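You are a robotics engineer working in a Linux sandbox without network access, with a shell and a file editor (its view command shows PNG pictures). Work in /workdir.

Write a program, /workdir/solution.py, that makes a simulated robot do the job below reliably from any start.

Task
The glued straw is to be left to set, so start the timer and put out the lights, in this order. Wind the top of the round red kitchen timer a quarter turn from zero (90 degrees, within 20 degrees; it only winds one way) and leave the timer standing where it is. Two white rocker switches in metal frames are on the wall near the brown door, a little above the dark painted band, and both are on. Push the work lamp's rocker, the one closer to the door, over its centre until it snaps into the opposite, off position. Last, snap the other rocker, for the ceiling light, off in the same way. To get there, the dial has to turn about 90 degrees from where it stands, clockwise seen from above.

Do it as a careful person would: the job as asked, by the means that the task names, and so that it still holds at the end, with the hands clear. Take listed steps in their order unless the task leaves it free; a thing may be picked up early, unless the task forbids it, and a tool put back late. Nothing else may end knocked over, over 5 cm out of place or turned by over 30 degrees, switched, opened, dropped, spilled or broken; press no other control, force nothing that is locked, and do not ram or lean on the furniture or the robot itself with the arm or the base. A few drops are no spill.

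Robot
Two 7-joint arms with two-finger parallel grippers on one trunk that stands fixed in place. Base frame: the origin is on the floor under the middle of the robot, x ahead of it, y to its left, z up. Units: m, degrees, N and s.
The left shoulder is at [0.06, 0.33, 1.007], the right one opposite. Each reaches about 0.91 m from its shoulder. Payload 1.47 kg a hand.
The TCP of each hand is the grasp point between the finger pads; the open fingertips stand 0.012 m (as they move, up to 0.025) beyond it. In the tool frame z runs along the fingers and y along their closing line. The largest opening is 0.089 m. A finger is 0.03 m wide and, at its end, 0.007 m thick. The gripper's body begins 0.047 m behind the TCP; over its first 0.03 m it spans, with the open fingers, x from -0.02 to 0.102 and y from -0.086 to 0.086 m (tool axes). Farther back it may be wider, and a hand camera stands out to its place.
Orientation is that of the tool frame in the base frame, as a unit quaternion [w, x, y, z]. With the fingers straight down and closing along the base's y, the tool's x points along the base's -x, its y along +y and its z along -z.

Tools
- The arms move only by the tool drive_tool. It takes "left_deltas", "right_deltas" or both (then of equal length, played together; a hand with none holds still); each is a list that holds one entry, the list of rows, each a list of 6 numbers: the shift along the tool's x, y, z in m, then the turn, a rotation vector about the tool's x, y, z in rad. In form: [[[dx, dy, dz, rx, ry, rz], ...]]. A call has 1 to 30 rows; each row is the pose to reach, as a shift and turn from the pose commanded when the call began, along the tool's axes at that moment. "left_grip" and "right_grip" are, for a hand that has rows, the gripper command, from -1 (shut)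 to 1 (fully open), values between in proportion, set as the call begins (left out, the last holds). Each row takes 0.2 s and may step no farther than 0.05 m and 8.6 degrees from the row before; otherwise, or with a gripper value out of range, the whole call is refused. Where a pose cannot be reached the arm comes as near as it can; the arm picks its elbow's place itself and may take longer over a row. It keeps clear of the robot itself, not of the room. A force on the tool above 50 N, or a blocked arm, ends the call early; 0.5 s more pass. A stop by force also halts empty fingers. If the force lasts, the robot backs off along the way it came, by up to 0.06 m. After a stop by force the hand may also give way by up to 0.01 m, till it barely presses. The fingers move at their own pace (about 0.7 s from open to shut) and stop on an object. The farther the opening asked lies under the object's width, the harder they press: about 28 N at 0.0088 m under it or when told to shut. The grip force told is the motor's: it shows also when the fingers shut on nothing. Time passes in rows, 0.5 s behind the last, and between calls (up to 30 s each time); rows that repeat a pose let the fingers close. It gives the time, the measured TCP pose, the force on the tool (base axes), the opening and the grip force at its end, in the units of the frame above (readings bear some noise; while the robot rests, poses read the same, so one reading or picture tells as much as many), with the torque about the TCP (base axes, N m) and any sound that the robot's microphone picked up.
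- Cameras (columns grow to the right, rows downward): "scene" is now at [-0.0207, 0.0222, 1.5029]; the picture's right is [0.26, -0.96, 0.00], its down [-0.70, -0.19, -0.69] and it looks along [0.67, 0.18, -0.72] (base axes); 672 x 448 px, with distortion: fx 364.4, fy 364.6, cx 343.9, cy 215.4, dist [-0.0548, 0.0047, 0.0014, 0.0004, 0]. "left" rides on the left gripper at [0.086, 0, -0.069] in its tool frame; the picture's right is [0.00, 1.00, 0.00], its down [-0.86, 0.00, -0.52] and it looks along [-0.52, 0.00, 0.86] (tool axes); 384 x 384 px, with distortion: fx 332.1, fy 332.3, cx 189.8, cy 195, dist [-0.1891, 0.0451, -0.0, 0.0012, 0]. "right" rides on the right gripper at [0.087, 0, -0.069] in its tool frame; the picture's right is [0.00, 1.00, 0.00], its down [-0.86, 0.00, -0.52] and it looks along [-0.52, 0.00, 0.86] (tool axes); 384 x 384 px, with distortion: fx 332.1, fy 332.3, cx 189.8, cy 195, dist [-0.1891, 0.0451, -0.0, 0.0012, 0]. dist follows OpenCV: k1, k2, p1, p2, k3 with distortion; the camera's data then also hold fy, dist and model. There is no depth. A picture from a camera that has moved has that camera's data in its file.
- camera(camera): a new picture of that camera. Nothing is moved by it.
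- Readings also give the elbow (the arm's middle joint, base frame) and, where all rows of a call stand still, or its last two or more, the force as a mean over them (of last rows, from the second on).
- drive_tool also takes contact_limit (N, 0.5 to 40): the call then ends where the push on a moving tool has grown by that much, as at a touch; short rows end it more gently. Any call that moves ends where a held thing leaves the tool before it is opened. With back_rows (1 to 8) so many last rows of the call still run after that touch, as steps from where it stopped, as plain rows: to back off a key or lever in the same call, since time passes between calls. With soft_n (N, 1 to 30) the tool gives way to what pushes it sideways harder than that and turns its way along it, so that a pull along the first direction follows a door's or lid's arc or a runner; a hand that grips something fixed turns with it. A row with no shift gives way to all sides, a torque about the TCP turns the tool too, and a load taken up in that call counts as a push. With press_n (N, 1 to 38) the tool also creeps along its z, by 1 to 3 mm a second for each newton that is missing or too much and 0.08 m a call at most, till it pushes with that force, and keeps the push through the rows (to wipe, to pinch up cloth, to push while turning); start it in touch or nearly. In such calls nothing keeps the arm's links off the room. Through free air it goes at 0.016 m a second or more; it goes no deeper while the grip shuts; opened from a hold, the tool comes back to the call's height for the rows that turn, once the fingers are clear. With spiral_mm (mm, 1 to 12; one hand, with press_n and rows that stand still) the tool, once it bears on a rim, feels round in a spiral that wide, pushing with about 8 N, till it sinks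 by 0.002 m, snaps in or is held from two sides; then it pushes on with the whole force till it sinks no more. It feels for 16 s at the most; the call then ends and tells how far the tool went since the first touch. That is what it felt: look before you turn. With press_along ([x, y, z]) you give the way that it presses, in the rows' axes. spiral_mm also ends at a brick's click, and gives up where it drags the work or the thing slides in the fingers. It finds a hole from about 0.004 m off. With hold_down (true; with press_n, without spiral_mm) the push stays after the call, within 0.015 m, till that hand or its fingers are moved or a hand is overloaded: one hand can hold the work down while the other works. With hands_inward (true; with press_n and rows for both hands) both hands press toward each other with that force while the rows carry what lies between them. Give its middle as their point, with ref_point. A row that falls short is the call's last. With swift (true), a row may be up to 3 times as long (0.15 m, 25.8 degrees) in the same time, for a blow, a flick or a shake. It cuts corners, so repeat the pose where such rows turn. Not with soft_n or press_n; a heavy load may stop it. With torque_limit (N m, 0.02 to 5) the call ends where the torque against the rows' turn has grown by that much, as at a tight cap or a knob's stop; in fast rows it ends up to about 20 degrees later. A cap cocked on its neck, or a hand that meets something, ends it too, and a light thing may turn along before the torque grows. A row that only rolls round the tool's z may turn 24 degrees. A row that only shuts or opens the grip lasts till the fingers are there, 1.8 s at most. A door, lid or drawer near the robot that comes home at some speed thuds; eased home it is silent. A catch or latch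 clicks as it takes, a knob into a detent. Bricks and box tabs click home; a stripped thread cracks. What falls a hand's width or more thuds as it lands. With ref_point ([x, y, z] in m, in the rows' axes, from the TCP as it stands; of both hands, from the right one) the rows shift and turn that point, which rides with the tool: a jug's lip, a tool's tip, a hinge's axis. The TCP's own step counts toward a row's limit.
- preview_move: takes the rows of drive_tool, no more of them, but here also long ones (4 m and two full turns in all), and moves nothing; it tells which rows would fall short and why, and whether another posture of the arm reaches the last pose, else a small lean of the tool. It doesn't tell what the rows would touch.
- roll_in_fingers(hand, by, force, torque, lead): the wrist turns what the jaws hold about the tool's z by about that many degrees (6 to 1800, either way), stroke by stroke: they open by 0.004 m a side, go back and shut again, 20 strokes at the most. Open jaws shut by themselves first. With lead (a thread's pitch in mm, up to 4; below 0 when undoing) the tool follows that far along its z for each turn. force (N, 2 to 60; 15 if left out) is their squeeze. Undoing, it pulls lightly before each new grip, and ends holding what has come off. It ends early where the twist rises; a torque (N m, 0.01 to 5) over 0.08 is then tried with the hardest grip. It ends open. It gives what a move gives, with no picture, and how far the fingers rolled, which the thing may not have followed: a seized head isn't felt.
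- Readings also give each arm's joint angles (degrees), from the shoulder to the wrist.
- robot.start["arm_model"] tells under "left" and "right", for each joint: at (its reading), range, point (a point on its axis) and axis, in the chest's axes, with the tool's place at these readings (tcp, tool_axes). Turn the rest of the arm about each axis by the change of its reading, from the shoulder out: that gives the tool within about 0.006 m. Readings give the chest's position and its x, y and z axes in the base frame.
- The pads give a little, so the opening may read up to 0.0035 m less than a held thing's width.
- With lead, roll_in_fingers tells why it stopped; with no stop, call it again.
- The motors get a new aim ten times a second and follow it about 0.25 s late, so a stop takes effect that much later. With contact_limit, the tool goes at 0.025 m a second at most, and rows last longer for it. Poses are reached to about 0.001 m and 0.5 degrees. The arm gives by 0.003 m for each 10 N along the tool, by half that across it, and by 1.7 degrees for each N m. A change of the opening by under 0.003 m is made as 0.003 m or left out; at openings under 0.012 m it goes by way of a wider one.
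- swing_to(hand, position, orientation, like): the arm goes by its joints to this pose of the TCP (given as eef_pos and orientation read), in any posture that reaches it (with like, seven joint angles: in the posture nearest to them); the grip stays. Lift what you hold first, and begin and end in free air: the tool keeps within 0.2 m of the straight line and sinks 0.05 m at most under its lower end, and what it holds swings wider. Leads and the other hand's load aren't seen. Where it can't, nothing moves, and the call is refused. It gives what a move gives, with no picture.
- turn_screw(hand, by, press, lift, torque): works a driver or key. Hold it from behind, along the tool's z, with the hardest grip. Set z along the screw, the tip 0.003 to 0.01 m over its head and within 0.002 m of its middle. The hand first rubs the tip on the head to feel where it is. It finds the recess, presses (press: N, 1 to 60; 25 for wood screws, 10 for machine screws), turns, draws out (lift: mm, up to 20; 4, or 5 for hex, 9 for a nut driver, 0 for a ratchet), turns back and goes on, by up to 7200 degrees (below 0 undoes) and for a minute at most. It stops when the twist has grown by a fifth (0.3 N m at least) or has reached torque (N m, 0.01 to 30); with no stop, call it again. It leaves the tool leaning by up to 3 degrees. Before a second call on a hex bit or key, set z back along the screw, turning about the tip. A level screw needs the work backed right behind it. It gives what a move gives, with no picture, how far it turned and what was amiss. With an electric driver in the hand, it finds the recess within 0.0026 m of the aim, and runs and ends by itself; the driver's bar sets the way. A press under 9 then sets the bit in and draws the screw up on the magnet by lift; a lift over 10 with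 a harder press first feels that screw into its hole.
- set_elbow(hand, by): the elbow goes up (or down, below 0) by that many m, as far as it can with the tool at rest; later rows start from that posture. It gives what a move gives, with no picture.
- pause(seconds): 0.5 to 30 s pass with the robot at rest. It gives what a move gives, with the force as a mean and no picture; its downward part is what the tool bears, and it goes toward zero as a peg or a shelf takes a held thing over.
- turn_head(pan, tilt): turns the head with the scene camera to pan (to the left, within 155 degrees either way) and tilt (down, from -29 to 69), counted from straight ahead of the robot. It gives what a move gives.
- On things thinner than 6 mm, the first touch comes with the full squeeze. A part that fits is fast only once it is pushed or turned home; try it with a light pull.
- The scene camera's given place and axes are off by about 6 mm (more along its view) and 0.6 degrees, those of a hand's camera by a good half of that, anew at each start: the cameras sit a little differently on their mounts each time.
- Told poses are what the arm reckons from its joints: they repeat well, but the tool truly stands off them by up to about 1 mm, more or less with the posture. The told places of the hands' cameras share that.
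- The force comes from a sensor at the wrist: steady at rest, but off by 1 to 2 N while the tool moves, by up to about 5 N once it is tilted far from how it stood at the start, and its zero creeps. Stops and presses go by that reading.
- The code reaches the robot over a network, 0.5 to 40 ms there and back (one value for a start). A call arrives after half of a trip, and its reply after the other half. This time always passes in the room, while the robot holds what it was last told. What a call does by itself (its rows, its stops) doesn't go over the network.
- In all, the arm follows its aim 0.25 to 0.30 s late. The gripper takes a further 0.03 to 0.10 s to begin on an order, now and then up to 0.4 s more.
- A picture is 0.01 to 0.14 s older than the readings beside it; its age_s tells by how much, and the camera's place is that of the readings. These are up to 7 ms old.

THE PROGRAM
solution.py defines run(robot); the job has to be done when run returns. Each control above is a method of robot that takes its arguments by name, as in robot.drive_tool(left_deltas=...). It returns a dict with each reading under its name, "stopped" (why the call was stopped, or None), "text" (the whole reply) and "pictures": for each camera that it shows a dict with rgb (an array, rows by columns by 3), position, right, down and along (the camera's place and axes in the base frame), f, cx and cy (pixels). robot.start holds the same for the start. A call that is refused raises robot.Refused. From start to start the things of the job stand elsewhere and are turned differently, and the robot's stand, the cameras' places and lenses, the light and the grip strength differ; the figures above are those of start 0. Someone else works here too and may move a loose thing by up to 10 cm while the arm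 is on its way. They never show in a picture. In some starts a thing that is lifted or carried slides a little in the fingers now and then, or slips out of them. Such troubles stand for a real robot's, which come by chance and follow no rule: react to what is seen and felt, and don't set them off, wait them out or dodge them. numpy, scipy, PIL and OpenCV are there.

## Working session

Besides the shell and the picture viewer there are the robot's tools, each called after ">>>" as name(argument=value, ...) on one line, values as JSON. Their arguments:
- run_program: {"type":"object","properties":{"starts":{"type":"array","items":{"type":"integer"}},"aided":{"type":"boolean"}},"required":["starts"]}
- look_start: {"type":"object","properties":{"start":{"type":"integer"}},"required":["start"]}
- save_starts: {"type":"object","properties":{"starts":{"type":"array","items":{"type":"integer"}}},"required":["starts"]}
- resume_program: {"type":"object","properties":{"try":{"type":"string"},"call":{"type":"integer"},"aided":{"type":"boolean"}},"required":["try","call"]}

Start 0 reads:
t: 0.0
left_eef_pos: [0.3625, 0.1483, 1.2266]
left_orientation: [0.0, 0.0, 1.0, 0.0]
left_wrist_force: [0.0, 0.0, 0.0]
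left_ft_torque: [0.0, 0.0, 0.0]
left_opening: 0.0889
left_finger_force: 0.0
left_joint angles: [55.4, -17.1, -17.9, 89.7, -5.4, 106.6, -143.3]
left_elbow: [0.052, 0.3711, 1.302]
right_eef_pos: [0.3112, -0.0791, 1.2675]
right_orientation: [-0.001, 0.002, 1.0, 0.001]
right_wrist_force: [0.0, 0.0, 0.0]
right_ft_torque: [0.0, 0.0, 0.0]
right_opening: 0.0889
right_finger_force: 0.0
right_joint angles: [38.6, -10.8, 4.9, 76.8, 1.2, 113.9, -135.9]
right_elbow: [0.0541, -0.3291, 1.3051]
chest position: [0.0, -0.0001, 1.0071]
chest axes: [[1.0, 0.0, 0.0], [0.0, 1.0, 0.0], [0.0, 0.0, 1.0]]
head pan, tilt: [15.3, 46.3]
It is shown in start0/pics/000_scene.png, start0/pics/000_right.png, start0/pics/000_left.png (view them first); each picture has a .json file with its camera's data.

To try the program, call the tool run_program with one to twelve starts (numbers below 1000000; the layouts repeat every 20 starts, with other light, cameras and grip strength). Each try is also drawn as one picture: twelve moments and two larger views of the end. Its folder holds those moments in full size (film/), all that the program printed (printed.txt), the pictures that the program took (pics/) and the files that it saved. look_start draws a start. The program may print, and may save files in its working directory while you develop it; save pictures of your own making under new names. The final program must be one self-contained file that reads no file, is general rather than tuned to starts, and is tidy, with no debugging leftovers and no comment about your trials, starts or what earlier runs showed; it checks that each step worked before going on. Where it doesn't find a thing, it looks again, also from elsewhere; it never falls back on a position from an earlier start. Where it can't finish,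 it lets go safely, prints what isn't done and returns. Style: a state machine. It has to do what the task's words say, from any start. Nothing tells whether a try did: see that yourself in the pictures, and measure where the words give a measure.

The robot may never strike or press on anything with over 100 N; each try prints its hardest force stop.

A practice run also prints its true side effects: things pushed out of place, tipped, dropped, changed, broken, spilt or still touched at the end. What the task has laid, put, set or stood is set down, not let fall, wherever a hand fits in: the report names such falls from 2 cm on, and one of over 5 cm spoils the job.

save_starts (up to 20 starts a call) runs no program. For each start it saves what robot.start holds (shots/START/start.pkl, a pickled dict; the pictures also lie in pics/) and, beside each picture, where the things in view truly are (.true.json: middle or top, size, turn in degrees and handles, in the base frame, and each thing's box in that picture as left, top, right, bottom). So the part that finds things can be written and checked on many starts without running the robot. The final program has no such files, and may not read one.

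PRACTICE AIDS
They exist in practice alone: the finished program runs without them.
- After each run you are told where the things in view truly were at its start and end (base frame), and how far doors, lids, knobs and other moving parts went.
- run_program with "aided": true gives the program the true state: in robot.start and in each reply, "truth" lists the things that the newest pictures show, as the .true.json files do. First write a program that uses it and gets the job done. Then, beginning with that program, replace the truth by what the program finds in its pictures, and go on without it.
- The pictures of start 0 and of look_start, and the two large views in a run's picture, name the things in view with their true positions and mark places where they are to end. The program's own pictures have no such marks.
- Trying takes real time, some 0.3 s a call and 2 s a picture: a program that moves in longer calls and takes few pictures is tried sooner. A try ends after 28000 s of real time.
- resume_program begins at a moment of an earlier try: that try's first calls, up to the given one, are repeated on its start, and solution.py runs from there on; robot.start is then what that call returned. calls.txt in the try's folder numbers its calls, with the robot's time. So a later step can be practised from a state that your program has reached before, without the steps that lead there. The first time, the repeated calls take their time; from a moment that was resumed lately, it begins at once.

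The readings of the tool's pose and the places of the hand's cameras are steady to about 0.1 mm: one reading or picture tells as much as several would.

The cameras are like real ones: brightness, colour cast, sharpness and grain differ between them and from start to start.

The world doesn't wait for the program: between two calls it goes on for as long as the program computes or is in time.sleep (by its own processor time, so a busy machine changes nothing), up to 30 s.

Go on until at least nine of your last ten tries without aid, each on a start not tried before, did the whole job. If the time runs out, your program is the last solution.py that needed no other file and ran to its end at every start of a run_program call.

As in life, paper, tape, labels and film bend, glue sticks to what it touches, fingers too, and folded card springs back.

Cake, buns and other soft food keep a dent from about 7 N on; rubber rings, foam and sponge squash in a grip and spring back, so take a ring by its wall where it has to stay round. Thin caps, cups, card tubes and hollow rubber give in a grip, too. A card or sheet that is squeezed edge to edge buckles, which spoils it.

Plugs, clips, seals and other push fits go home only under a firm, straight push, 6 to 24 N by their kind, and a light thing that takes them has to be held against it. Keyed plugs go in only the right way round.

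```bash
cd /workdir; ls -laR . | head -50; cat start0/pics/*.json; nproc; python3 -c "import cv2, scipy, numpy; print(cv2.__version__, scipy.__version__, numpy.__version__)"
```

```text
.:
total 16
drwxr-xr-x  4 agent agent 4096 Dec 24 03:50 .
drwxr-xr-x 22 root  root  4096 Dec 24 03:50 ..
drwxr-xr-x  2 agent agent 4096 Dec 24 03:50 pics
drwxr-xr-x  3 agent agent 4096 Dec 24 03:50 start0

./pics:
total 8
drwxr-xr-x 2 agent agent 4096 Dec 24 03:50 .
drwxr-xr-x 4 agent agent 4096 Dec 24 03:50 ..

./start0:
total 12
drwxr-xr-x 3 agent agent 4096 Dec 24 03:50 .
drwxr-xr-x 4 agent agent 4096 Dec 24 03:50 ..
drwxr-xr-x 2 agent agent 4096 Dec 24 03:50 pics

./start0/pics:
total 820
drwxr-xr-x 2 agent agent   4096 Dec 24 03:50 .
drwxr-xr-x 3 agent agent   4096 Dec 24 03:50 ..
-rw-r--r-- 1 agent agent    272 Jan  1  1970 000_left.json
-rw-r--r-- 1 agent agent 207855 Jan  1  1970 000_left.png
-rw-r--r-- 1 agent agent    271 Jan  1  1970 000_right.json
-rw-r--r-- 1 agent agent 170602 Jan  1  1970 000_right.png
-rw-r--r-- 1 agent agent    276 Jan  1  1970 000_scene.json
-rw-r--r-- 1 agent agent 437920 Jan  1  1970 000_scene.png
{"position": [0.2765, 0.1485, 1.2961], "right": [-0.0013, 1.0, -0.0004], "down": [0.8565, 0.0014, 0.5162], "along": [0.5162, 0.0002, -0.8565], "f": 332.1, "cx": 189.8, "cy": 195.0, "fy": 332.3, "dist": [-0.1891, 0.0451, -0.0, 0.0012, 0], "model": "radial", "age_s": 0.042}{"position": [0.2248, -0.0793, 1.3372], "right": [0.0027, 1.0, 0.0018], "down": [0.857, -0.0033, 0.5153], "along": [0.5153, 0.0002, -0.8571], "f": 332.1, "cx": 189.8, "cy": 195.0, "fy": 332.3, "dist": [-0.1891, 0.0451, -0.0, 0.0012, 0], "model": "radial", "age_s": 0.045}{"position": [-0.0207, 0.0222, 1.5029], "right": [0.2638, -0.9646, 0.0], "down": [-0.6973, -0.1907, -0.6909], "along": [0.6664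, 0.1823, -0.723], "f": 364.4, "cx": 343.9, "cy": 215.4, "fy": 364.6, "dist": [-0.0548, 0.0047, 0.0014, 0.0004, 0], "model": "radial", "age_s": 0.038}2
4.12.0 1.16.1 2.3.5
```

View /workdir/start0/pics/000_scene.png

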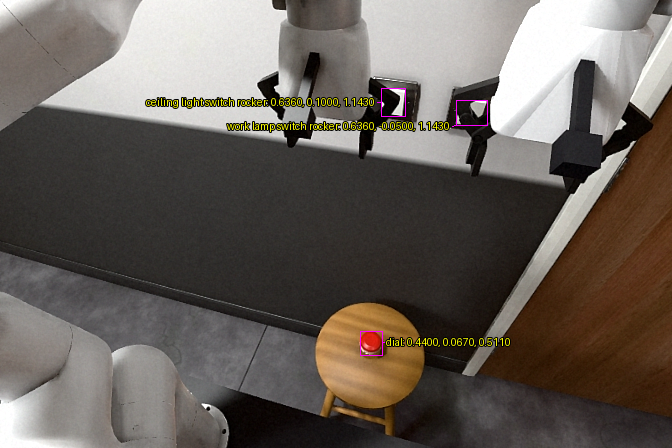

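View /workdir/start0/pics/000_right.png

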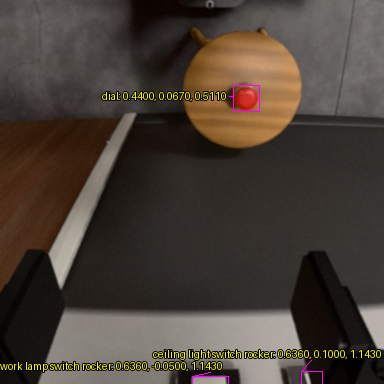

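View /workdir/start0/pics/000_left.png

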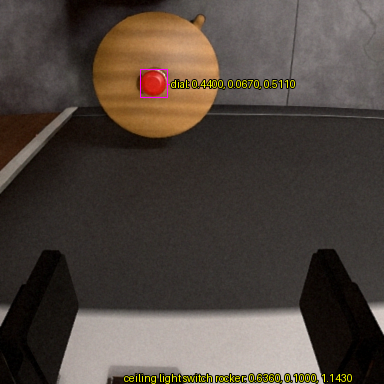

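>>> save_starts(starts=[0,1,2,3,4,5,6,7,8,9,10,11,12,13,14,15,16,17,18,19])

```text
shots/0: start.pkl, pics/000_scene.true.json, pics/000_right.true.json, pics/000_left.true.json
shots/1: start.pkl, pics/000_scene.true.json, pics/000_right.true.json, pics/000_left.true.json
shots/2: start.pkl, pics/000_scene.true.json, pics/000_right.true.json, pics/000_left.true.json
shots/3: start.pkl, pics/000_scene.true.json, pics/000_right.true.json, pics/000_left.true.json
shots/4: start.pkl, pics/000_scene.true.json, pics/000_right.true.json, pics/000_left.true.json
shots/5: start.pkl, pics/000_scene.true.json, pics/000_right.true.json, pics/000_left.true.json
shots/6: start.pkl, pics/000_scene.true.json, pics/000_right.true.json, pics/000_left.true.json
shots/7: start.pkl, pics/000_scene.true.json, pics/000_right.true.json, pics/000_left.true.json
shots/8: start.pkl, pics/000_scene.true.json, pics/000_right.true.json, pics/000_left.true.json
shots/9: start.pkl, pics/000_scene.true.json, pics/000_right.true.json, pics/000_left.true.json
shots/10: start.pkl, pics/000_scene.true.json, pics/000_right.true.json, pics/000_left.true.json
shots/11: start.pkl, pics/000_scene.true.json, pics/000_right.true.json, pics/000_left.true.json
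shots/12: start.pkl, pics/000_scene.true.json, pics/000_right.true.json, pics/000_left.true.json
shots/13: start.pkl, pics/000_scene.true.json, pics/000_right.true.json, pics/000_left.true.json
shots/14: start.pkl, pics/000_scene.true.json, pics/000_right.true.json, pics/000_left.true.json
shots/15: start.pkl, pics/000_scene.true.json, pics/000_right.true.json, pics/000_left.true.json
shots/16: start.pkl, pics/000_scene.true.json, pics/000_right.true.json, pics/000_left.true.json
shots/17: start.pkl, pics/000_scene.true.json, pics/000_right.true.json, pics/000_left.true.json
shots/18: start.pkl, pics/000_scene.true.json, pics/000_right.true.json, pics/000_left.true.json
shots/19: start.pkl, pics/000_scene.true.json, pics/000_right.true.json, pics/000_left.true.json
```

```bash
cd /workdir; ls shots/0 shots/0/pics; cat shots/0/pics/000_scene.true.json; echo; python3 -c "
import pickle, pprint
d=pickle.load(open('shots/0/start.pkl','rb'))
for k,v in d.items():
    if k=='pictures':
        for c,p in v.items(): print(c,{a:(b if a!='rgb' else b.shape) for a,b in p.items()})
    else: print(k, repr(v))
"
python3 -c "
import json,pickle
for i in range(20):
    d=pickle.load(open(f'shots/{i}/start.pkl','rb'))
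    print(i, d['left_eef_pos'], d['right_eef_pos'], d.get('head pan, tilt'), d.get('chest position'))
    print('   ', json.dumps(json.load(open(f'shots/{i}/pics/000_scene.true.json'))))
"
```

```text
shots/0:
pics
start.pkl

shots/0/pics:
000_left.json
000_left.png
000_left.true.json
000_right.json
000_right.png
000_right.true.json
000_scene.json
000_scene.png
000_scene.true.json
{"time_s": 0.0, "things": [{"name": "dial", "centre": [0.44, 0.067, 0.511], "moves": "turns", "axis": [0.0, 0.0, -1.0], "pivot": [0.44, 0.067, 0.502], "now": 0.0, "shut_open": [0.0, 355.0], "box": [360, 331, 382, 355]}, {"name": "work lamp switch rocker", "centre": [0.636, -0.05, 1.143], "handles": [[0.636, -0.05, 1.123]], "moves": "turns", "axis": [0.0, -1.0, 0.0], "pivot": [0.637, -0.05, 1.143], "now": 7.0, "shut_open": [-7.0, 7.0], "box": [456, 100, 487, 125]}, {"name": "ceiling light switch rocker", "centre": [0.636, 0.1, 1.143], "handles": [[0.636, 0.1, 1.123]], "moves": "turns", "axis": [0.0, -1.0, 0.0], "pivot": [0.637, 0.1, 1.143], "now": 7.0, "shut_open": [-7.0, 7.0], "box": [381, 88, 405, 116]}]}
stopped None
text 't: 0.0\nleft_eef_pos: [0.3625, 0.1483, 1.2266]\nleft_orientation: [0.0, 0.0, 1.0, 0.0]\nleft_wrist_force: [0.0, 0.0, 0.0]\nleft_ft_torque: [0.0, 0.0, 0.0]\nleft_opening: 0.0889\nleft_finger_force: 0.0\nleft_joint angles: [55.4, -17.1, -17.9, 89.7, -5.4, 106.6, -143.3]\nleft_elbow: [0.052, 0.3711, 1.302]\nright_eef_pos: [0.3112, -0.0791, 1.2675]\nright_orientation: [-0.001, 0.002, 1.0, 0.001]\nright_wrist_force: [0.0, 0.0, 0.0]\nright_ft_torque: [0.0, 0.0, 0.0]\nright_opening: 0.0889\nright_finger_force: 0.0\nright_joint angles: [38.6, -10.8, 4.9, 76.8, 1.2, 113.9, -135.9]\nright_elbow: [0.0541, -0.3291, 1.3051]\nchest position: [0.0, -0.0001, 1.0071]\nchest axes: [[1.0, 0.0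, 0.0], [0.0, 1.0, 0.0], [0.0, 0.0, 1.0]]\nhead pan, tilt: [15.3, 46.3]'
t 0.0
left_eef_pos [0.3625, 0.1483, 1.2266]
left_orientation [0.0, 0.0, 1.0, 0.0]
left_wrist_force [0.0, 0.0, 0.0]
left_ft_torque [0.0, 0.0, 0.0]
left_opening 0.0889
left_finger_force 0.0
left_joint angles [55.4, -17.1, -17.9, 89.7, -5.4, 106.6, -143.3]
left_elbow [0.052, 0.3711, 1.302]
right_eef_pos [0.3112, -0.0791, 1.2675]
right_orientation [-0.001, 0.002, 1.0, 0.001]
right_wrist_force [0.0, 0.0, 0.0]
right_ft_torque [0.0, 0.0, 0.0]
right_opening 0.0889
right_finger_force 0.0
right_joint angles [38.6, -10.8, 4.9, 76.8, 1.2, 113.9, -135.9]
right_elbow [0.0541, -0.3291, 1.3051]
chest position [0.0, -0.0001, 1.0071]
chest axes [[1.0, 0.0, 0.0], [0.0, 1.0, 0.0], [0.0, 0.0, 1.0]]
head pan, tilt [15.3, 46.3]
scene {'position': array([-0.0207,  0.0222,  1.5029]), 'right': array([ 0.2638, -0.9646,  0.    ]), 'down': array([-0.6973, -0.1907, -0.6909]), 'along': array([ 0.6664,  0.1823, -0.723 ]), 'f': 364.4, 'cx': 343.9, 'cy': 215.4, 'fy': 364.6, 'dist': array([-0.0548,  0.0047,  0.0014,  0.0004,  0.    ]), 'model': 'radial', 'age_s': 0.038, 'rgb': (448, 672, 3)}
right {'position': array([ 0.2248, -0.0793,  1.3372]), 'right': array([0.0027, 1.    , 0.0018]), 'down': array([ 0.857 , -0.0033,  0.5153]), 'along': array([ 5.153e-01,  2.000e-04, -8.571e-01]), 'f': 332.1, 'cx': 189.8, 'cy': 195.0, 'fy': 332.3, 'dist': array([-0.1891,  0.0451, -0.    ,  0.0012,  0.    ]), 'model': 'radial', 'age_s': 0.045, 'rgb': (384, 384, 3)}
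left {'position': array([0.2765, 0.1485, 1.2961]), 'right': array([-1.3e-03,  1.0e+00, -4.0e-04]), 'down': array([0.8565, 0.0014, 0.5162]), 'along': array([ 5.162e-01,  2.000e-04, -8.565e-01]), 'f': 332.1, 'cx': 189.8, 'cy': 195.0, 'fy': 332.3, 'dist': array([-0.1891,  0.0451, -0.    ,  0.0012,  0.    ]), 'model': 'radial', 'age_s': 0.042, 'rgb': (384, 384, 3)}
arm_model {'left': {'at': [55.37, -17.07, -17.91, 89.65, -5.4, 106.59, -143.31], 'range': [[-175.0, 175.0], [-116.0, 118.0], [-175.0, 175.0], [-3.0, 181.0], [-175.0, 175.0], [-95.0, 178.0], [-175.0, 175.0]], 'point': [[0.06, 0.33, 0.0], [0.06, 0.33, 0.0], [0.0111, 0.4008, 0.2801], [0.0515, 0.3707, 0.2948], [0.3016, 0.1936, 0.4664], [0.3016, 0.1936, 0.4664], [0.3625, 0.1483, 0.3693]], 'axis': [[0.0, 0.0, -1.0], [0.8229, 0.5682, 0.0], [0.1668, -0.2416, -0.9559], [0.616, 0.7826, -0.0903], [-0.7689, 0.5723, -0.2851], [0.5971, 0.8021, -0.0001], [0.0005, -0.0002, 1.0]], 'slides': [False, False, False, False, False, False, False], 'tcp': [0.3624, 0.1483, 0.2195], 'tool_axes': [[-1.0, -0.0004, 0.0005], [-0.0004, 1.0, 0.0002], [-0.0005, 0.0002, -1.0]]}, 'right': {'at': [38.6, -10.78, 4.94, 76.84, 1.17, 113.88, -135.85], 'range': [[-175.0, 175.0], [-116.0, 118.0], [-175.0, 175.0], [-3.0, 181.0], [-175.0, 175.0], [-95.0, 178.0], [-175.0, 175.0]], 'point': [[0.06, -0.33, 0.0], [0.06, -0.33, 0.0], [0.0172, -0.3642, 0.2878], [0.0545, -0.3286, 0.2976], [0.2567, -0.1324, 0.5072], [0.2567, -0.1324, 0.5072], [0.3113, -0.0795, 0.4103]], 'axis': [[0.0, 0.0, 1.0], [-0.6239, 0.7815, 0.0], [-0.1462, -0.1167, 0.9823], [-0.6877, 0.7258, -0.0161], [0.6592, 0.6335, 0.4052], [-0.6938, 0.7202, 0.0025], [-0.0014, 0.0021, -1.0]], 'slides': [False, False, False, False, False, False, False], 'tcp': [0.3111, -0.0791, 0.2605], 'tool_axes': [[-1.0,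 0.0038, 0.0014], [0.0038, 1.0, 0.0021], [-0.0014, 0.0021, -1.0]]}}
0 [0.3625, 0.1483, 1.2266] [0.3112, -0.0791, 1.2675] [15.3, 46.3] [0.0, -0.0001, 1.0071]
    {"time_s": 0.0, "things": [{"name": "dial", "centre": [0.44, 0.067, 0.511], "moves": "turns", "axis": [0.0, 0.0, -1.0], "pivot": [0.44, 0.067, 0.502], "now": 0.0, "shut_open": [0.0, 355.0], "box": [360, 331, 382, 355]}, {"name": "work lamp switch rocker", "centre": [0.636, -0.05, 1.143], "handles": [[0.636, -0.05, 1.123]], "moves": "turns", "axis": [0.0, -1.0, 0.0], "pivot": [0.637, -0.05, 1.143], "now": 7.0, "shut_open": [-7.0, 7.0], "box": [456, 100, 487, 125]}, {"name": "ceiling light switch rocker", "centre": [0.636, 0.1, 1.143], "handles": [[0.636, 0.1, 1.123]], "moves": "turns", "axis": [0.0, -1.0, 0.0], "pivot": [0.637, 0.1, 1.143], "now": 7.0, "shut_open": [-7.0, 7.0], "box": [381, 88, 405, 116]}]}
1 [0.3691, 0.1324, 1.2265] [0.3663, -0.139, 1.2261] [-13.2, 51.5] [-0.0001, -0.0001, 1.0069]
    {"time_s": 0.0, "things": [{"name": "dial", "centre": [0.44, -0.037, 0.511], "moves": "turns", "axis": [0.0, 0.0, -1.0], "pivot": [0.44, -0.037, 0.502], "now": 0.0, "shut_open": [0.0, 355.0], "box": [311, 280, 330, 300]}, {"name": "work lamp switch rocker", "centre": [0.636, -0.05, 1.143], "handles": [[0.636, -0.05, 1.123]], "moves": "turns", "axis": [0.0, -1.0, 0.0], "pivot": [0.637, -0.05, 1.143], "now": 7.0, "shut_open": [-7.0, 7.0], "box": [280, 62, 304, 88]}, {"name": "ceiling light switch rocker", "centre": [0.635, 0.1, 1.143], "handles": [[0.636, 0.1, 1.123]], "moves": "turns", "axis": [0.0, -1.0, 0.0], "pivot": [0.637, 0.1, 1.143], "now": 7.0, "shut_open": [-7.0, 7.0], "box": [208, 70, 236, 96]}]}
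2 [0.3698, 0.1282, 1.2263] [0.3649, -0.142, 1.2262] [12.3, 40.8] [0.0001, -0.0, 1.007]
    {"time_s": 0.0, "things": [{"name": "dial", "centre": [0.49, -0.143, 0.511], "moves": "turns", "axis": [0.0, 0.0, -1.0], "pivot": [0.49, -0.143, 0.502], "now": 0.0, "shut_open": [0.0, 355.0], "box": [418, 360, 439, 383]}, {"name": "work lamp switch rocker", "centre": [0.686, -0.05, 1.143], "handles": [[0.686, -0.05, 1.123]], "moves": "turns", "axis": [0.0, -1.0, 0.0], "pivot": [0.687, -0.05, 1.143], "now": 7.0, "shut_open": [-7.0, 7.0], "box": [428, 137, 453, 161]}, {"name": "ceiling light switch rocker", "centre": [0.686, 0.1, 1.143], "handles": [[0.686, 0.1, 1.123]], "moves": "turns", "axis": [0.0, -1.0, 0.0], "pivot": [0.687, 0.1, 1.143], "now": 7.0, "shut_open": [-7.0, 7.0], "box": [365, 129, 385, 151]}]}
3 [0.3158, 0.0577, 1.2266] [0.2853, -0.1464, 1.2999] [-20.1, 42.3] [0.0001, -0.0001, 1.007]
    {"time_s": 0.0, "things": [{"name": "dial", "centre": [0.44, -0.122, 0.511], "moves": "turns", "axis": [0.0, 0.0, -1.0], "pivot": [0.44, -0.122, 0.502], "now": 0.0, "shut_open": [0.0, 355.0], "box": [317, 332, 337, 353]}, {"name": "work lamp switch rocker", "centre": [0.636, -0.15, 1.143], "handles": [[0.636, -0.15, 1.123]], "moves": "turns", "axis": [0.0, -1.0, 0.0], "pivot": [0.637, -0.15, 1.143], "now": 7.0, "shut_open": [-7.0, 7.0], "box": [292, 132, 302, 155]}, {"name": "ceiling light switch rocker", "centre": [0.636, 0.0, 1.143], "handles": [[0.636, 0.0, 1.123]], "moves": "turns", "axis": [0.0, -1.0, 0.0], "pivot": [0.637, 0.0, 1.143], "now": 7.0, "shut_open": [-7.0, 7.0], "box": [224, 143, 250, 165]}]}
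4 [0.3737, 0.1183, 1.227] [0.2957, -0.1229, 1.2742] [5.0, 47.2] [-0.0001, -0.0001, 1.0071]
    {"time_s": 0.0, "things": [{"name": "dial", "centre": [0.44, 0.111, 0.511], "moves": "turns", "axis": [0.0, 0.0, -1.0], "pivot": [0.44, 0.111, 0.502], "now": 0.0, "shut_open": [0.0, 355.0], "box": [312, 312, 333, 333]}, {"name": "work lamp switch rocker", "centre": [0.636, -0.1, 1.143], "handles": [[0.636, -0.1, 1.123]], "moves": "turns", "axis": [0.0, -1.0, 0.0], "pivot": [0.637, -0.1, 1.143], "now": 7.0, "shut_open": [-7.0, 7.0], "box": [409, 93, 435, 118]}, {"name": "ceiling light switch rocker", "centre": [0.636, 0.05, 1.143], "handles": [[0.636, 0.05, 1.123]], "moves": "turns", "axis": [0.0, -1.0, 0.0], "pivot": [0.637, 0.05, 1.143], "now": 7.0, "shut_open": [-7.0, 7.0], "box": [342, 90, 361, 114]}]}
5 [0.3704, 0.128, 1.2265] [0.2958, -0.1237, 1.2677] [-4.8, 48.5] [-0.0, -0.0001, 1.007]
    {"time_s": 0.0, "things": [{"name": "dial", "centre": [0.431, -0.02, 0.511], "moves": "turns", "axis": [0.0, 0.0, -1.0], "pivot": [0.431, -0.02, 0.502], "now": 0.0, "shut_open": [0.0, 355.0], "box": [323, 316, 347, 340]}, {"name": "work lamp switch rocker", "centre": [0.586, -0.1, 1.143], "handles": [[0.586, -0.1, 1.123]], "moves": "turns", "axis": [0.0, -1.0, 0.0], "pivot": [0.587, -0.1, 1.143], "now": 7.0, "shut_open": [-7.0, 7.0], "box": [355, 67, 383, 96]}, {"name": "ceiling light switch rocker", "centre": [0.586, 0.05, 1.143], "handles": [[0.586, 0.05, 1.123]], "moves": "turns", "axis": [0.0, -1.0, 0.0], "pivot": [0.587, 0.05, 1.143], "now": 7.0, "shut_open": [-7.0, 7.0], "box": [268, 69, 297, 100]}]}
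6 [0.2954, 0.1244, 1.2729] [0.3078, -0.0884, 1.2771] [-12.0, 41.6] [0.0001, -0.0001, 1.0072]
    {"time_s": 0.0, "things": [{"name": "dial", "centre": [0.44, 0.084, 0.511], "moves": "turns", "axis": [0.0, 0.0, -1.0], "pivot": [0.44, 0.084, 0.502], "now": 0.0, "shut_open": [0.0, 355.0], "box": [264, 363, 286, 387]}, {"name": "work lamp switch rocker", "centre": [0.636, -0.05, 1.143], "handles": [[0.636, -0.05, 1.123]], "moves": "turns", "axis": [0.0, -1.0, 0.0], "pivot": [0.637, -0.05, 1.143], "now": 7.0, "shut_open": [-7.0, 7.0], "box": [277, 133, 289, 147]}, {"name": "ceiling light switch rocker", "centre": [0.636, 0.1, 1.143], "handles": [[0.636, 0.1, 1.123]], "moves": "turns", "axis": [0.0, -1.0, 0.0], "pivot": [0.637, 0.1, 1.143], "now": 7.0, "shut_open": [-7.0, 7.0], "box": [207, 140, 231, 166]}]}
7 [0.3627, 0.1462, 1.2539] [0.3209, -0.2251, 1.288] [8.7, 49.9] [-0.0001, 0.0001, 1.0069]
    {"time_s": 0.0, "things": [{"name": "dial", "centre": [0.44, -0.2, 0.511], "moves": "turns", "axis": [0.0, 0.0, -1.0], "pivot": [0.44, -0.2, 0.502], "now": 0.0, "shut_open": [0.0, 355.0], "box": [418, 300, 438, 320]}, {"name": "work lamp switch rocker", "centre": [0.636, -0.1, 1.143], "handles": [[0.637, -0.1, 1.123]], "moves": "turns", "axis": [0.0, -1.0, 0.0], "pivot": [0.637, -0.1, 1.143], "now": 7.0, "shut_open": [-7.0, 7.0], "box": [428, 83, 455, 109]}, {"name": "ceiling light switch rocker", "centre": [0.635, 0.05, 1.143], "handles": [[0.636, 0.05, 1.123]], "moves": "turns", "axis": [0.0, -1.0, 0.0], "pivot": [0.637, 0.05, 1.143], "now": 7.0, "shut_open": [-7.0, 7.0], "box": [362, 77, 384, 102]}]}
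8 [0.2854, 0.1454, 1.2919] [0.3621, -0.1491, 1.2265] [-9.7, 44.7] [0.0001, -0.0, 1.0072]
    {"time_s": 0.0, "things": [{"name": "dial", "centre": [0.44, 0.081, 0.511], "moves": "turns", "axis": [0.0, 0.0, -1.0], "pivot": [0.44, 0.081, 0.502], "now": 0.0, "shut_open": [0.0, 355.0], "box": [268, 358, 293, 383]}, {"name": "work lamp switch rocker", "centre": [0.636, -0.05, 1.143], "handles": [[0.636, -0.05, 1.123]], "moves": "turns", "axis": [0.0, -1.0, 0.0], "pivot": [0.637, -0.05, 1.143], "now": 7.0, "shut_open": [-7.0, 7.0], "box": [293, 96, 318, 125]}, {"name": "ceiling light switch rocker", "centre": [0.636, 0.1, 1.143], "handles": [[0.636, 0.1, 1.123]], "moves": "turns", "axis": [0.0, -1.0, 0.0], "pivot": [0.637, 0.1, 1.143], "now": 7.0, "shut_open": [-7.0, 7.0], "box": [209, 102, 241, 131]}]}
9 [0.3564, 0.1623, 1.2471] [0.3045, -0.0998, 1.2515] [-13.1, 41.5] [0.0001, -0.0, 1.0072]
    {"time_s": 0.0, "things": [{"name": "dial", "centre": [0.44, 0.068, 0.511], "moves": "turns", "axis": [0.0, 0.0, -1.0], "pivot": [0.44, 0.068, 0.502], "now": 0.0, "shut_open": [0.0, 355.0], "box": [271, 365, 293, 389]}, {"name": "work lamp switch rocker", "centre": [0.636, -0.1, 1.143], "handles": [[0.636, -0.1, 1.123]], "moves": "turns", "axis": [0.0, -1.0, 0.0], "pivot": [0.637, -0.1, 1.143], "now": 7.0, "shut_open": [-7.0, 7.0], "box": [303, 131, 311, 154]}, {"name": "ceiling light switch rocker", "centre": [0.636, 0.05, 1.143], "handles": [[0.636, 0.05, 1.123]], "moves": "turns", "axis": [0.0, -1.0, 0.0], "pivot": [0.637, 0.05, 1.143], "now": 7.0, "shut_open": [-7.0, 7.0], "box": [230, 137, 256, 163]}]}
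10 [0.2834, 0.1508, 1.2865] [0.2949, -0.1254, 1.2845] [8.2, 41.3] [-0.0001, 0.0002, 1.0072]
    {"time_s": 0.0, "things": [{"name": "dial", "centre": [0.44, 0.107, 0.511], "moves": "turns", "axis": [0.0, 0.0, -1.0], "pivot": [0.44, 0.107, 0.502], "now": 0.0, "shut_open": [0.0, 355.0], "box": [320, 358, 342, 383]}, {"name": "work lamp switch rocker", "centre": [0.636, -0.05, 1.143], "handles": [[0.636, -0.05, 1.123]], "moves": "turns", "axis": [0.0, -1.0, 0.0], "pivot": [0.637, -0.05, 1.143], "now": 7.0, "shut_open": [-7.0, 7.0], "box": [408, 125, 435, 151]}, {"name": "ceiling light switch rocker", "centre": [0.636, 0.1, 1.143], "handles": [[0.636, 0.1, 1.123]], "moves": "turns", "axis": [0.0, -1.0, 0.0], "pivot": [0.637, 0.1, 1.143], "now": 7.0, "shut_open": [-7.0, 7.0], "box": [335, 119, 357, 145]}]}
11 [0.2955, 0.1246, 1.2963] [0.3596, -0.1539, 1.2265] [-16.9, 44.5] [0.0002, -0.0, 1.0072]
    {"time_s": 0.0, "things": [{"name": "dial", "centre": [0.423, -0.02, 0.511], "moves": "turns", "axis": [0.0, 0.0, -1.0], "pivot": [0.423, -0.02, 0.502], "now": 0.0, "shut_open": [0.0, 355.0], "box": [293, 342, 314, 365]}, {"name": "work lamp switch rocker", "centre": [0.586, -0.1, 1.143], "handles": [[0.587, -0.1, 1.123]], "moves": "turns", "axis": [0.0, -1.0, 0.0], "pivot": [0.587, -0.1, 1.143], "now": 7.0, "shut_open": [-7.0, 7.0], "box": [286, 122, 309, 147]}, {"name": "ceiling light switch rocker", "centre": [0.585, 0.05, 1.143], "handles": [[0.586, 0.05, 1.123]], "moves": "turns", "axis": [0.0, -1.0, 0.0], "pivot": [0.587, 0.05, 1.143], "now": 7.0, "shut_open": [-7.0, 7.0], "box": [209, 131, 238, 160]}]}
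12 [0.3695, 0.1294, 1.2487] [0.3073, -0.0912, 1.2949] [-7.1, 42.8] [-0.0001, 0.0001, 1.007]
    {"time_s": 0.0, "things": [{"name": "dial", "centre": [0.44, -0.065, 0.511], "moves": "turns", "axis": [0.0, 0.0, -1.0], "pivot": [0.44, -0.065, 0.502], "now": 0.0, "shut_open": [0.0, 355.0], "box": [333, 334, 353, 356]}, {"name": "work lamp switch rocker", "centre": [0.636, -0.05, 1.143], "handles": [[0.636, -0.05, 1.123]], "moves": "turns", "axis": [0.0, -1.0, 0.0], "pivot": [0.637, -0.05, 1.143], "now": 7.0, "shut_open": [-7.0, 7.0], "box": [315, 127, 328, 144]}, {"name": "ceiling light switch rocker", "centre": [0.636, 0.1, 1.143], "handles": [[0.636, 0.1, 1.123]], "moves": "turns", "axis": [0.0, -1.0, 0.0], "pivot": [0.637, 0.1, 1.143], "now": 7.0, "shut_open": [-7.0, 7.0], "box": [244, 125, 269, 148]}]}
13 [0.3716, 0.1251, 1.2269] [0.285, -0.1464, 1.2998] [-5.5, 47.8] [-0.0, 0.0001, 1.007]
    {"time_s": 0.0, "things": [{"name": "dial", "centre": [0.441, 0.097, 0.511], "moves": "turns", "axis": [0.0, 0.0, -1.0], "pivot": [0.441, 0.097, 0.502], "now": 0.0, "shut_open": [0.0, 355.0], "box": [280, 321, 302, 344]}, {"name": "work lamp switch rocker", "centre": [0.661, -0.237, 1.143], "handles": [[0.662, -0.238, 1.123]], "moves": "turns", "axis": [-0.71, -0.71, 0.0], "pivot": [0.663, -0.238, 1.143], "now": 7.0, "shut_open": [-7.0, 7.0], "box": [411, 94, 427, 102]}, {"name": "ceiling light switch rocker", "centre": [0.768, -0.131, 1.143], "handles": [[0.768, -0.132, 1.123]], "moves": "turns", "axis": [-0.71, -0.71, 0.0], "pivot": [0.769, -0.132, 1.143], "now": 7.0, "shut_open": [-7.0, 7.0], "box": [353, 52, 369, 81]}]}
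14 [0.3617, 0.1502, 1.2272] [0.365, -0.1417, 1.2265] [5.7, 47.2] [-0.0, 0.0, 1.007]
    {"time_s": 0.0, "things": [{"name": "dial", "centre": [0.44, 0.081, 0.511], "moves": "turns", "axis": [0.0, 0.0, -1.0], "pivot": [0.44, 0.081, 0.502], "now": 0.0, "shut_open": [0.0, 355.0], "box": [326, 308, 345, 328]}, {"name": "work lamp switch rocker", "centre": [0.636, -0.1, 1.143], "handles": [[0.636, -0.1, 1.123]], "moves": "turns", "axis": [0.0, -1.0, 0.0], "pivot": [0.637, -0.1, 1.143], "now": 7.0, "shut_open": [-7.0, 7.0], "box": [412, 102, 432, 125]}, {"name": "ceiling light switch rocker", "centre": [0.636, 0.05, 1.143], "handles": [[0.636, 0.05, 1.123]], "moves": "turns", "axis": [0.0, -1.0, 0.0], "pivot": [0.637, 0.05, 1.143], "now": 7.0, "shut_open": [-7.0, 7.0], "box": [348, 97, 367, 121]}]}
15 [0.3013, 0.1089, 1.2738] [0.3455, -0.1845, 1.2523] [2.9, 46.1] [-0.0001, -0.0001, 1.007]
    {"time_s": 0.0, "things": [{"name": "dial", "centre": [0.441, 0.097, 0.511], "moves": "turns", "axis": [0.0, 0.0, -1.0], "pivot": [0.441, 0.097, 0.502], "now": 0.0, "shut_open": [0.0, 355.0], "box": [309, 331, 332, 355]}, {"name": "work lamp switch rocker", "centre": [0.591, -0.167, 1.143], "handles": [[0.591, -0.167, 1.123]], "moves": "turns", "axis": [-0.71, -0.71, 0.0], "pivot": [0.592, -0.168, 1.143], "now": 7.0, "shut_open": [-7.0, 7.0], "box": [444, 91, 470, 128]}, {"name": "ceiling light switch rocker", "centre": [0.697, -0.061, 1.143], "handles": [[0.698, -0.061, 1.123]], "moves": "turns", "axis": [-0.71, -0.71, 0.0], "pivot": [0.698, -0.062, 1.143], "now": 7.0, "shut_open": [-7.0, 7.0], "box": [385, 64, 403, 97]}]}
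16 [0.3109, 0.0771, 1.2509] [0.3067, -0.2434, 1.2472] [-2.3, 40.3] [0.0001, 0.0001, 1.007]
    {"time_s": 0.0, "things": [{"name": "dial", "centre": [0.44, -0.189, 0.511], "moves": "turns", "axis": [0.0, 0.0, -1.0], "pivot": [0.44, -0.189, 0.502], "now": 0.0, "shut_open": [0.0, 355.0], "box": [387, 344, 406, 365]}, {"name": "work lamp switch rocker", "centre": [0.636, -0.15, 1.143], "handles": [[0.637, -0.15, 1.123]], "moves": "turns", "axis": [0.0, -1.0, 0.0], "pivot": [0.637, -0.15, 1.143], "now": 7.0, "shut_open": [-7.0, 7.0], "box": [386, 147, 406, 167]}, {"name": "ceiling light switch rocker", "centre": [0.636, 0.0, 1.143], "handles": [[0.636, 0.0, 1.123]], "moves": "turns", "axis": [0.0, -1.0, 0.0], "pivot": [0.637, 0.0, 1.143], "now": 7.0, "shut_open": [-7.0, 7.0], "box": [325, 148, 344, 169]}]}
17 [0.274, 0.1659, 1.3307] [0.3777, -0.1029, 1.2264] [15.9, 41.8] [0.0, -0.0, 1.0069]
    {"time_s": 0.0, "things": [{"name": "dial", "centre": [0.44, 0.116, 0.511], "moves": "turns", "axis": [0.0, 0.0, -1.0], "pivot": [0.44, 0.116, 0.502], "now": 0.0, "shut_open": [0.0, 355.0], "box": [345, 369, 368, 394]}, {"name": "work lamp switch rocker", "centre": [0.636, -0.05, 1.143], "handles": [[0.636, -0.05, 1.123]], "moves": "turns", "axis": [0.0, -1.0, 0.0], "pivot": [0.637, -0.05, 1.143], "now": 7.0, "shut_open": [-7.0, 7.0], "box": [466, 131, 495, 161]}, {"name": "ceiling light switch rocker", "centre": [0.636, 0.1, 1.143], "handles": [[0.636, 0.1, 1.123]], "moves": "turns", "axis": [0.0, -1.0, 0.0], "pivot": [0.637, 0.1, 1.143], "now": 7.0, "shut_open": [-7.0, 7.0], "box": [388, 119, 414, 149]}]}
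18 [0.3517, 0.1719, 1.2264] [0.3737, -0.1166, 1.2263] [3.0, 46.3] [-0.0002, 0.0, 1.007]
    {"time_s": 0.0, "things": [{"name": "dial", "centre": [0.44, 0.098, 0.511], "moves": "turns", "axis": [0.0, 0.0, -1.0], "pivot": [0.44, 0.098, 0.502], "now": 0.0, "shut_open": [0.0, 355.0], "box": [303, 324, 325, 347]}, {"name": "work lamp switch rocker", "centre": [0.636, -0.05, 1.143], "handles": [[0.636, -0.05, 1.123]], "moves": "turns", "axis": [0.0, -1.0, 0.0], "pivot": [0.637, -0.05, 1.143], "now": 7.0, "shut_open": [-7.0, 7.0], "box": [371, 92, 390, 118]}, {"name": "ceiling light switch rocker", "centre": [0.636, 0.1, 1.143], "handles": [[0.636, 0.1, 1.123]], "moves": "turns", "axis": [0.0, -1.0, 0.0], "pivot": [0.637, 0.1, 1.143], "now": 7.0, "shut_open": [-7.0, 7.0], "box": [296, 89, 320, 115]}]}
19 [0.3044, 0.1002, 1.2657] [0.3453, -0.1846, 1.2264] [4.3, 46.8] [0.0001, -0.0, 1.007]
    {"time_s": 0.0, "things": [{"name": "dial", "centre": [0.497, -0.02, 0.511], "moves": "turns", "axis": [0.0, 0.0, -1.0], "pivot": [0.497, -0.02, 0.502], "now": 0.0, "shut_open": [0.0, 355.0], "box": [354, 292, 372, 310]}, {"name": "work lamp switch rocker", "centre": [0.836, -0.1, 1.143], "handles": [[0.837, -0.1, 1.123]], "moves": "turns", "axis": [0.0, -1.0, 0.0], "pivot": [0.837, -0.1, 1.143], "now": 7.0, "shut_open": [-7.0, 7.0], "box": [396, 74, 415, 94]}, {"name": "ceiling light switch rocker", "centre": [0.835, 0.05, 1.143], "handles": [[0.836, 0.05, 1.123]], "moves": "turns", "axis": [0.0, -1.0, 0.0], "pivot": [0.837, 0.05, 1.143], "now": 7.0, "shut_open": [-7.0, 7.0], "box": [345, 72, 360, 92]}]}
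```

```bash
cd /workdir; mkdir -p dev; python3 -c "
import pickle, numpy as np
from PIL import Image
for k in range(4):
    ims=[pickle.load(open(f'shots/{i}/start.pkl','rb'))['pictures']['scene']['rgb'] for i in range(k*6,min(20,k*6+6))]
    while len(ims)<6: ims.append(ims[0]*0)
    Image.fromarray(np.vstack([np.hstack(ims[j*2:j*2+2]) for j in range(3)])).save(f'dev/m{k}.png')
"
```

```text
(no output)
```

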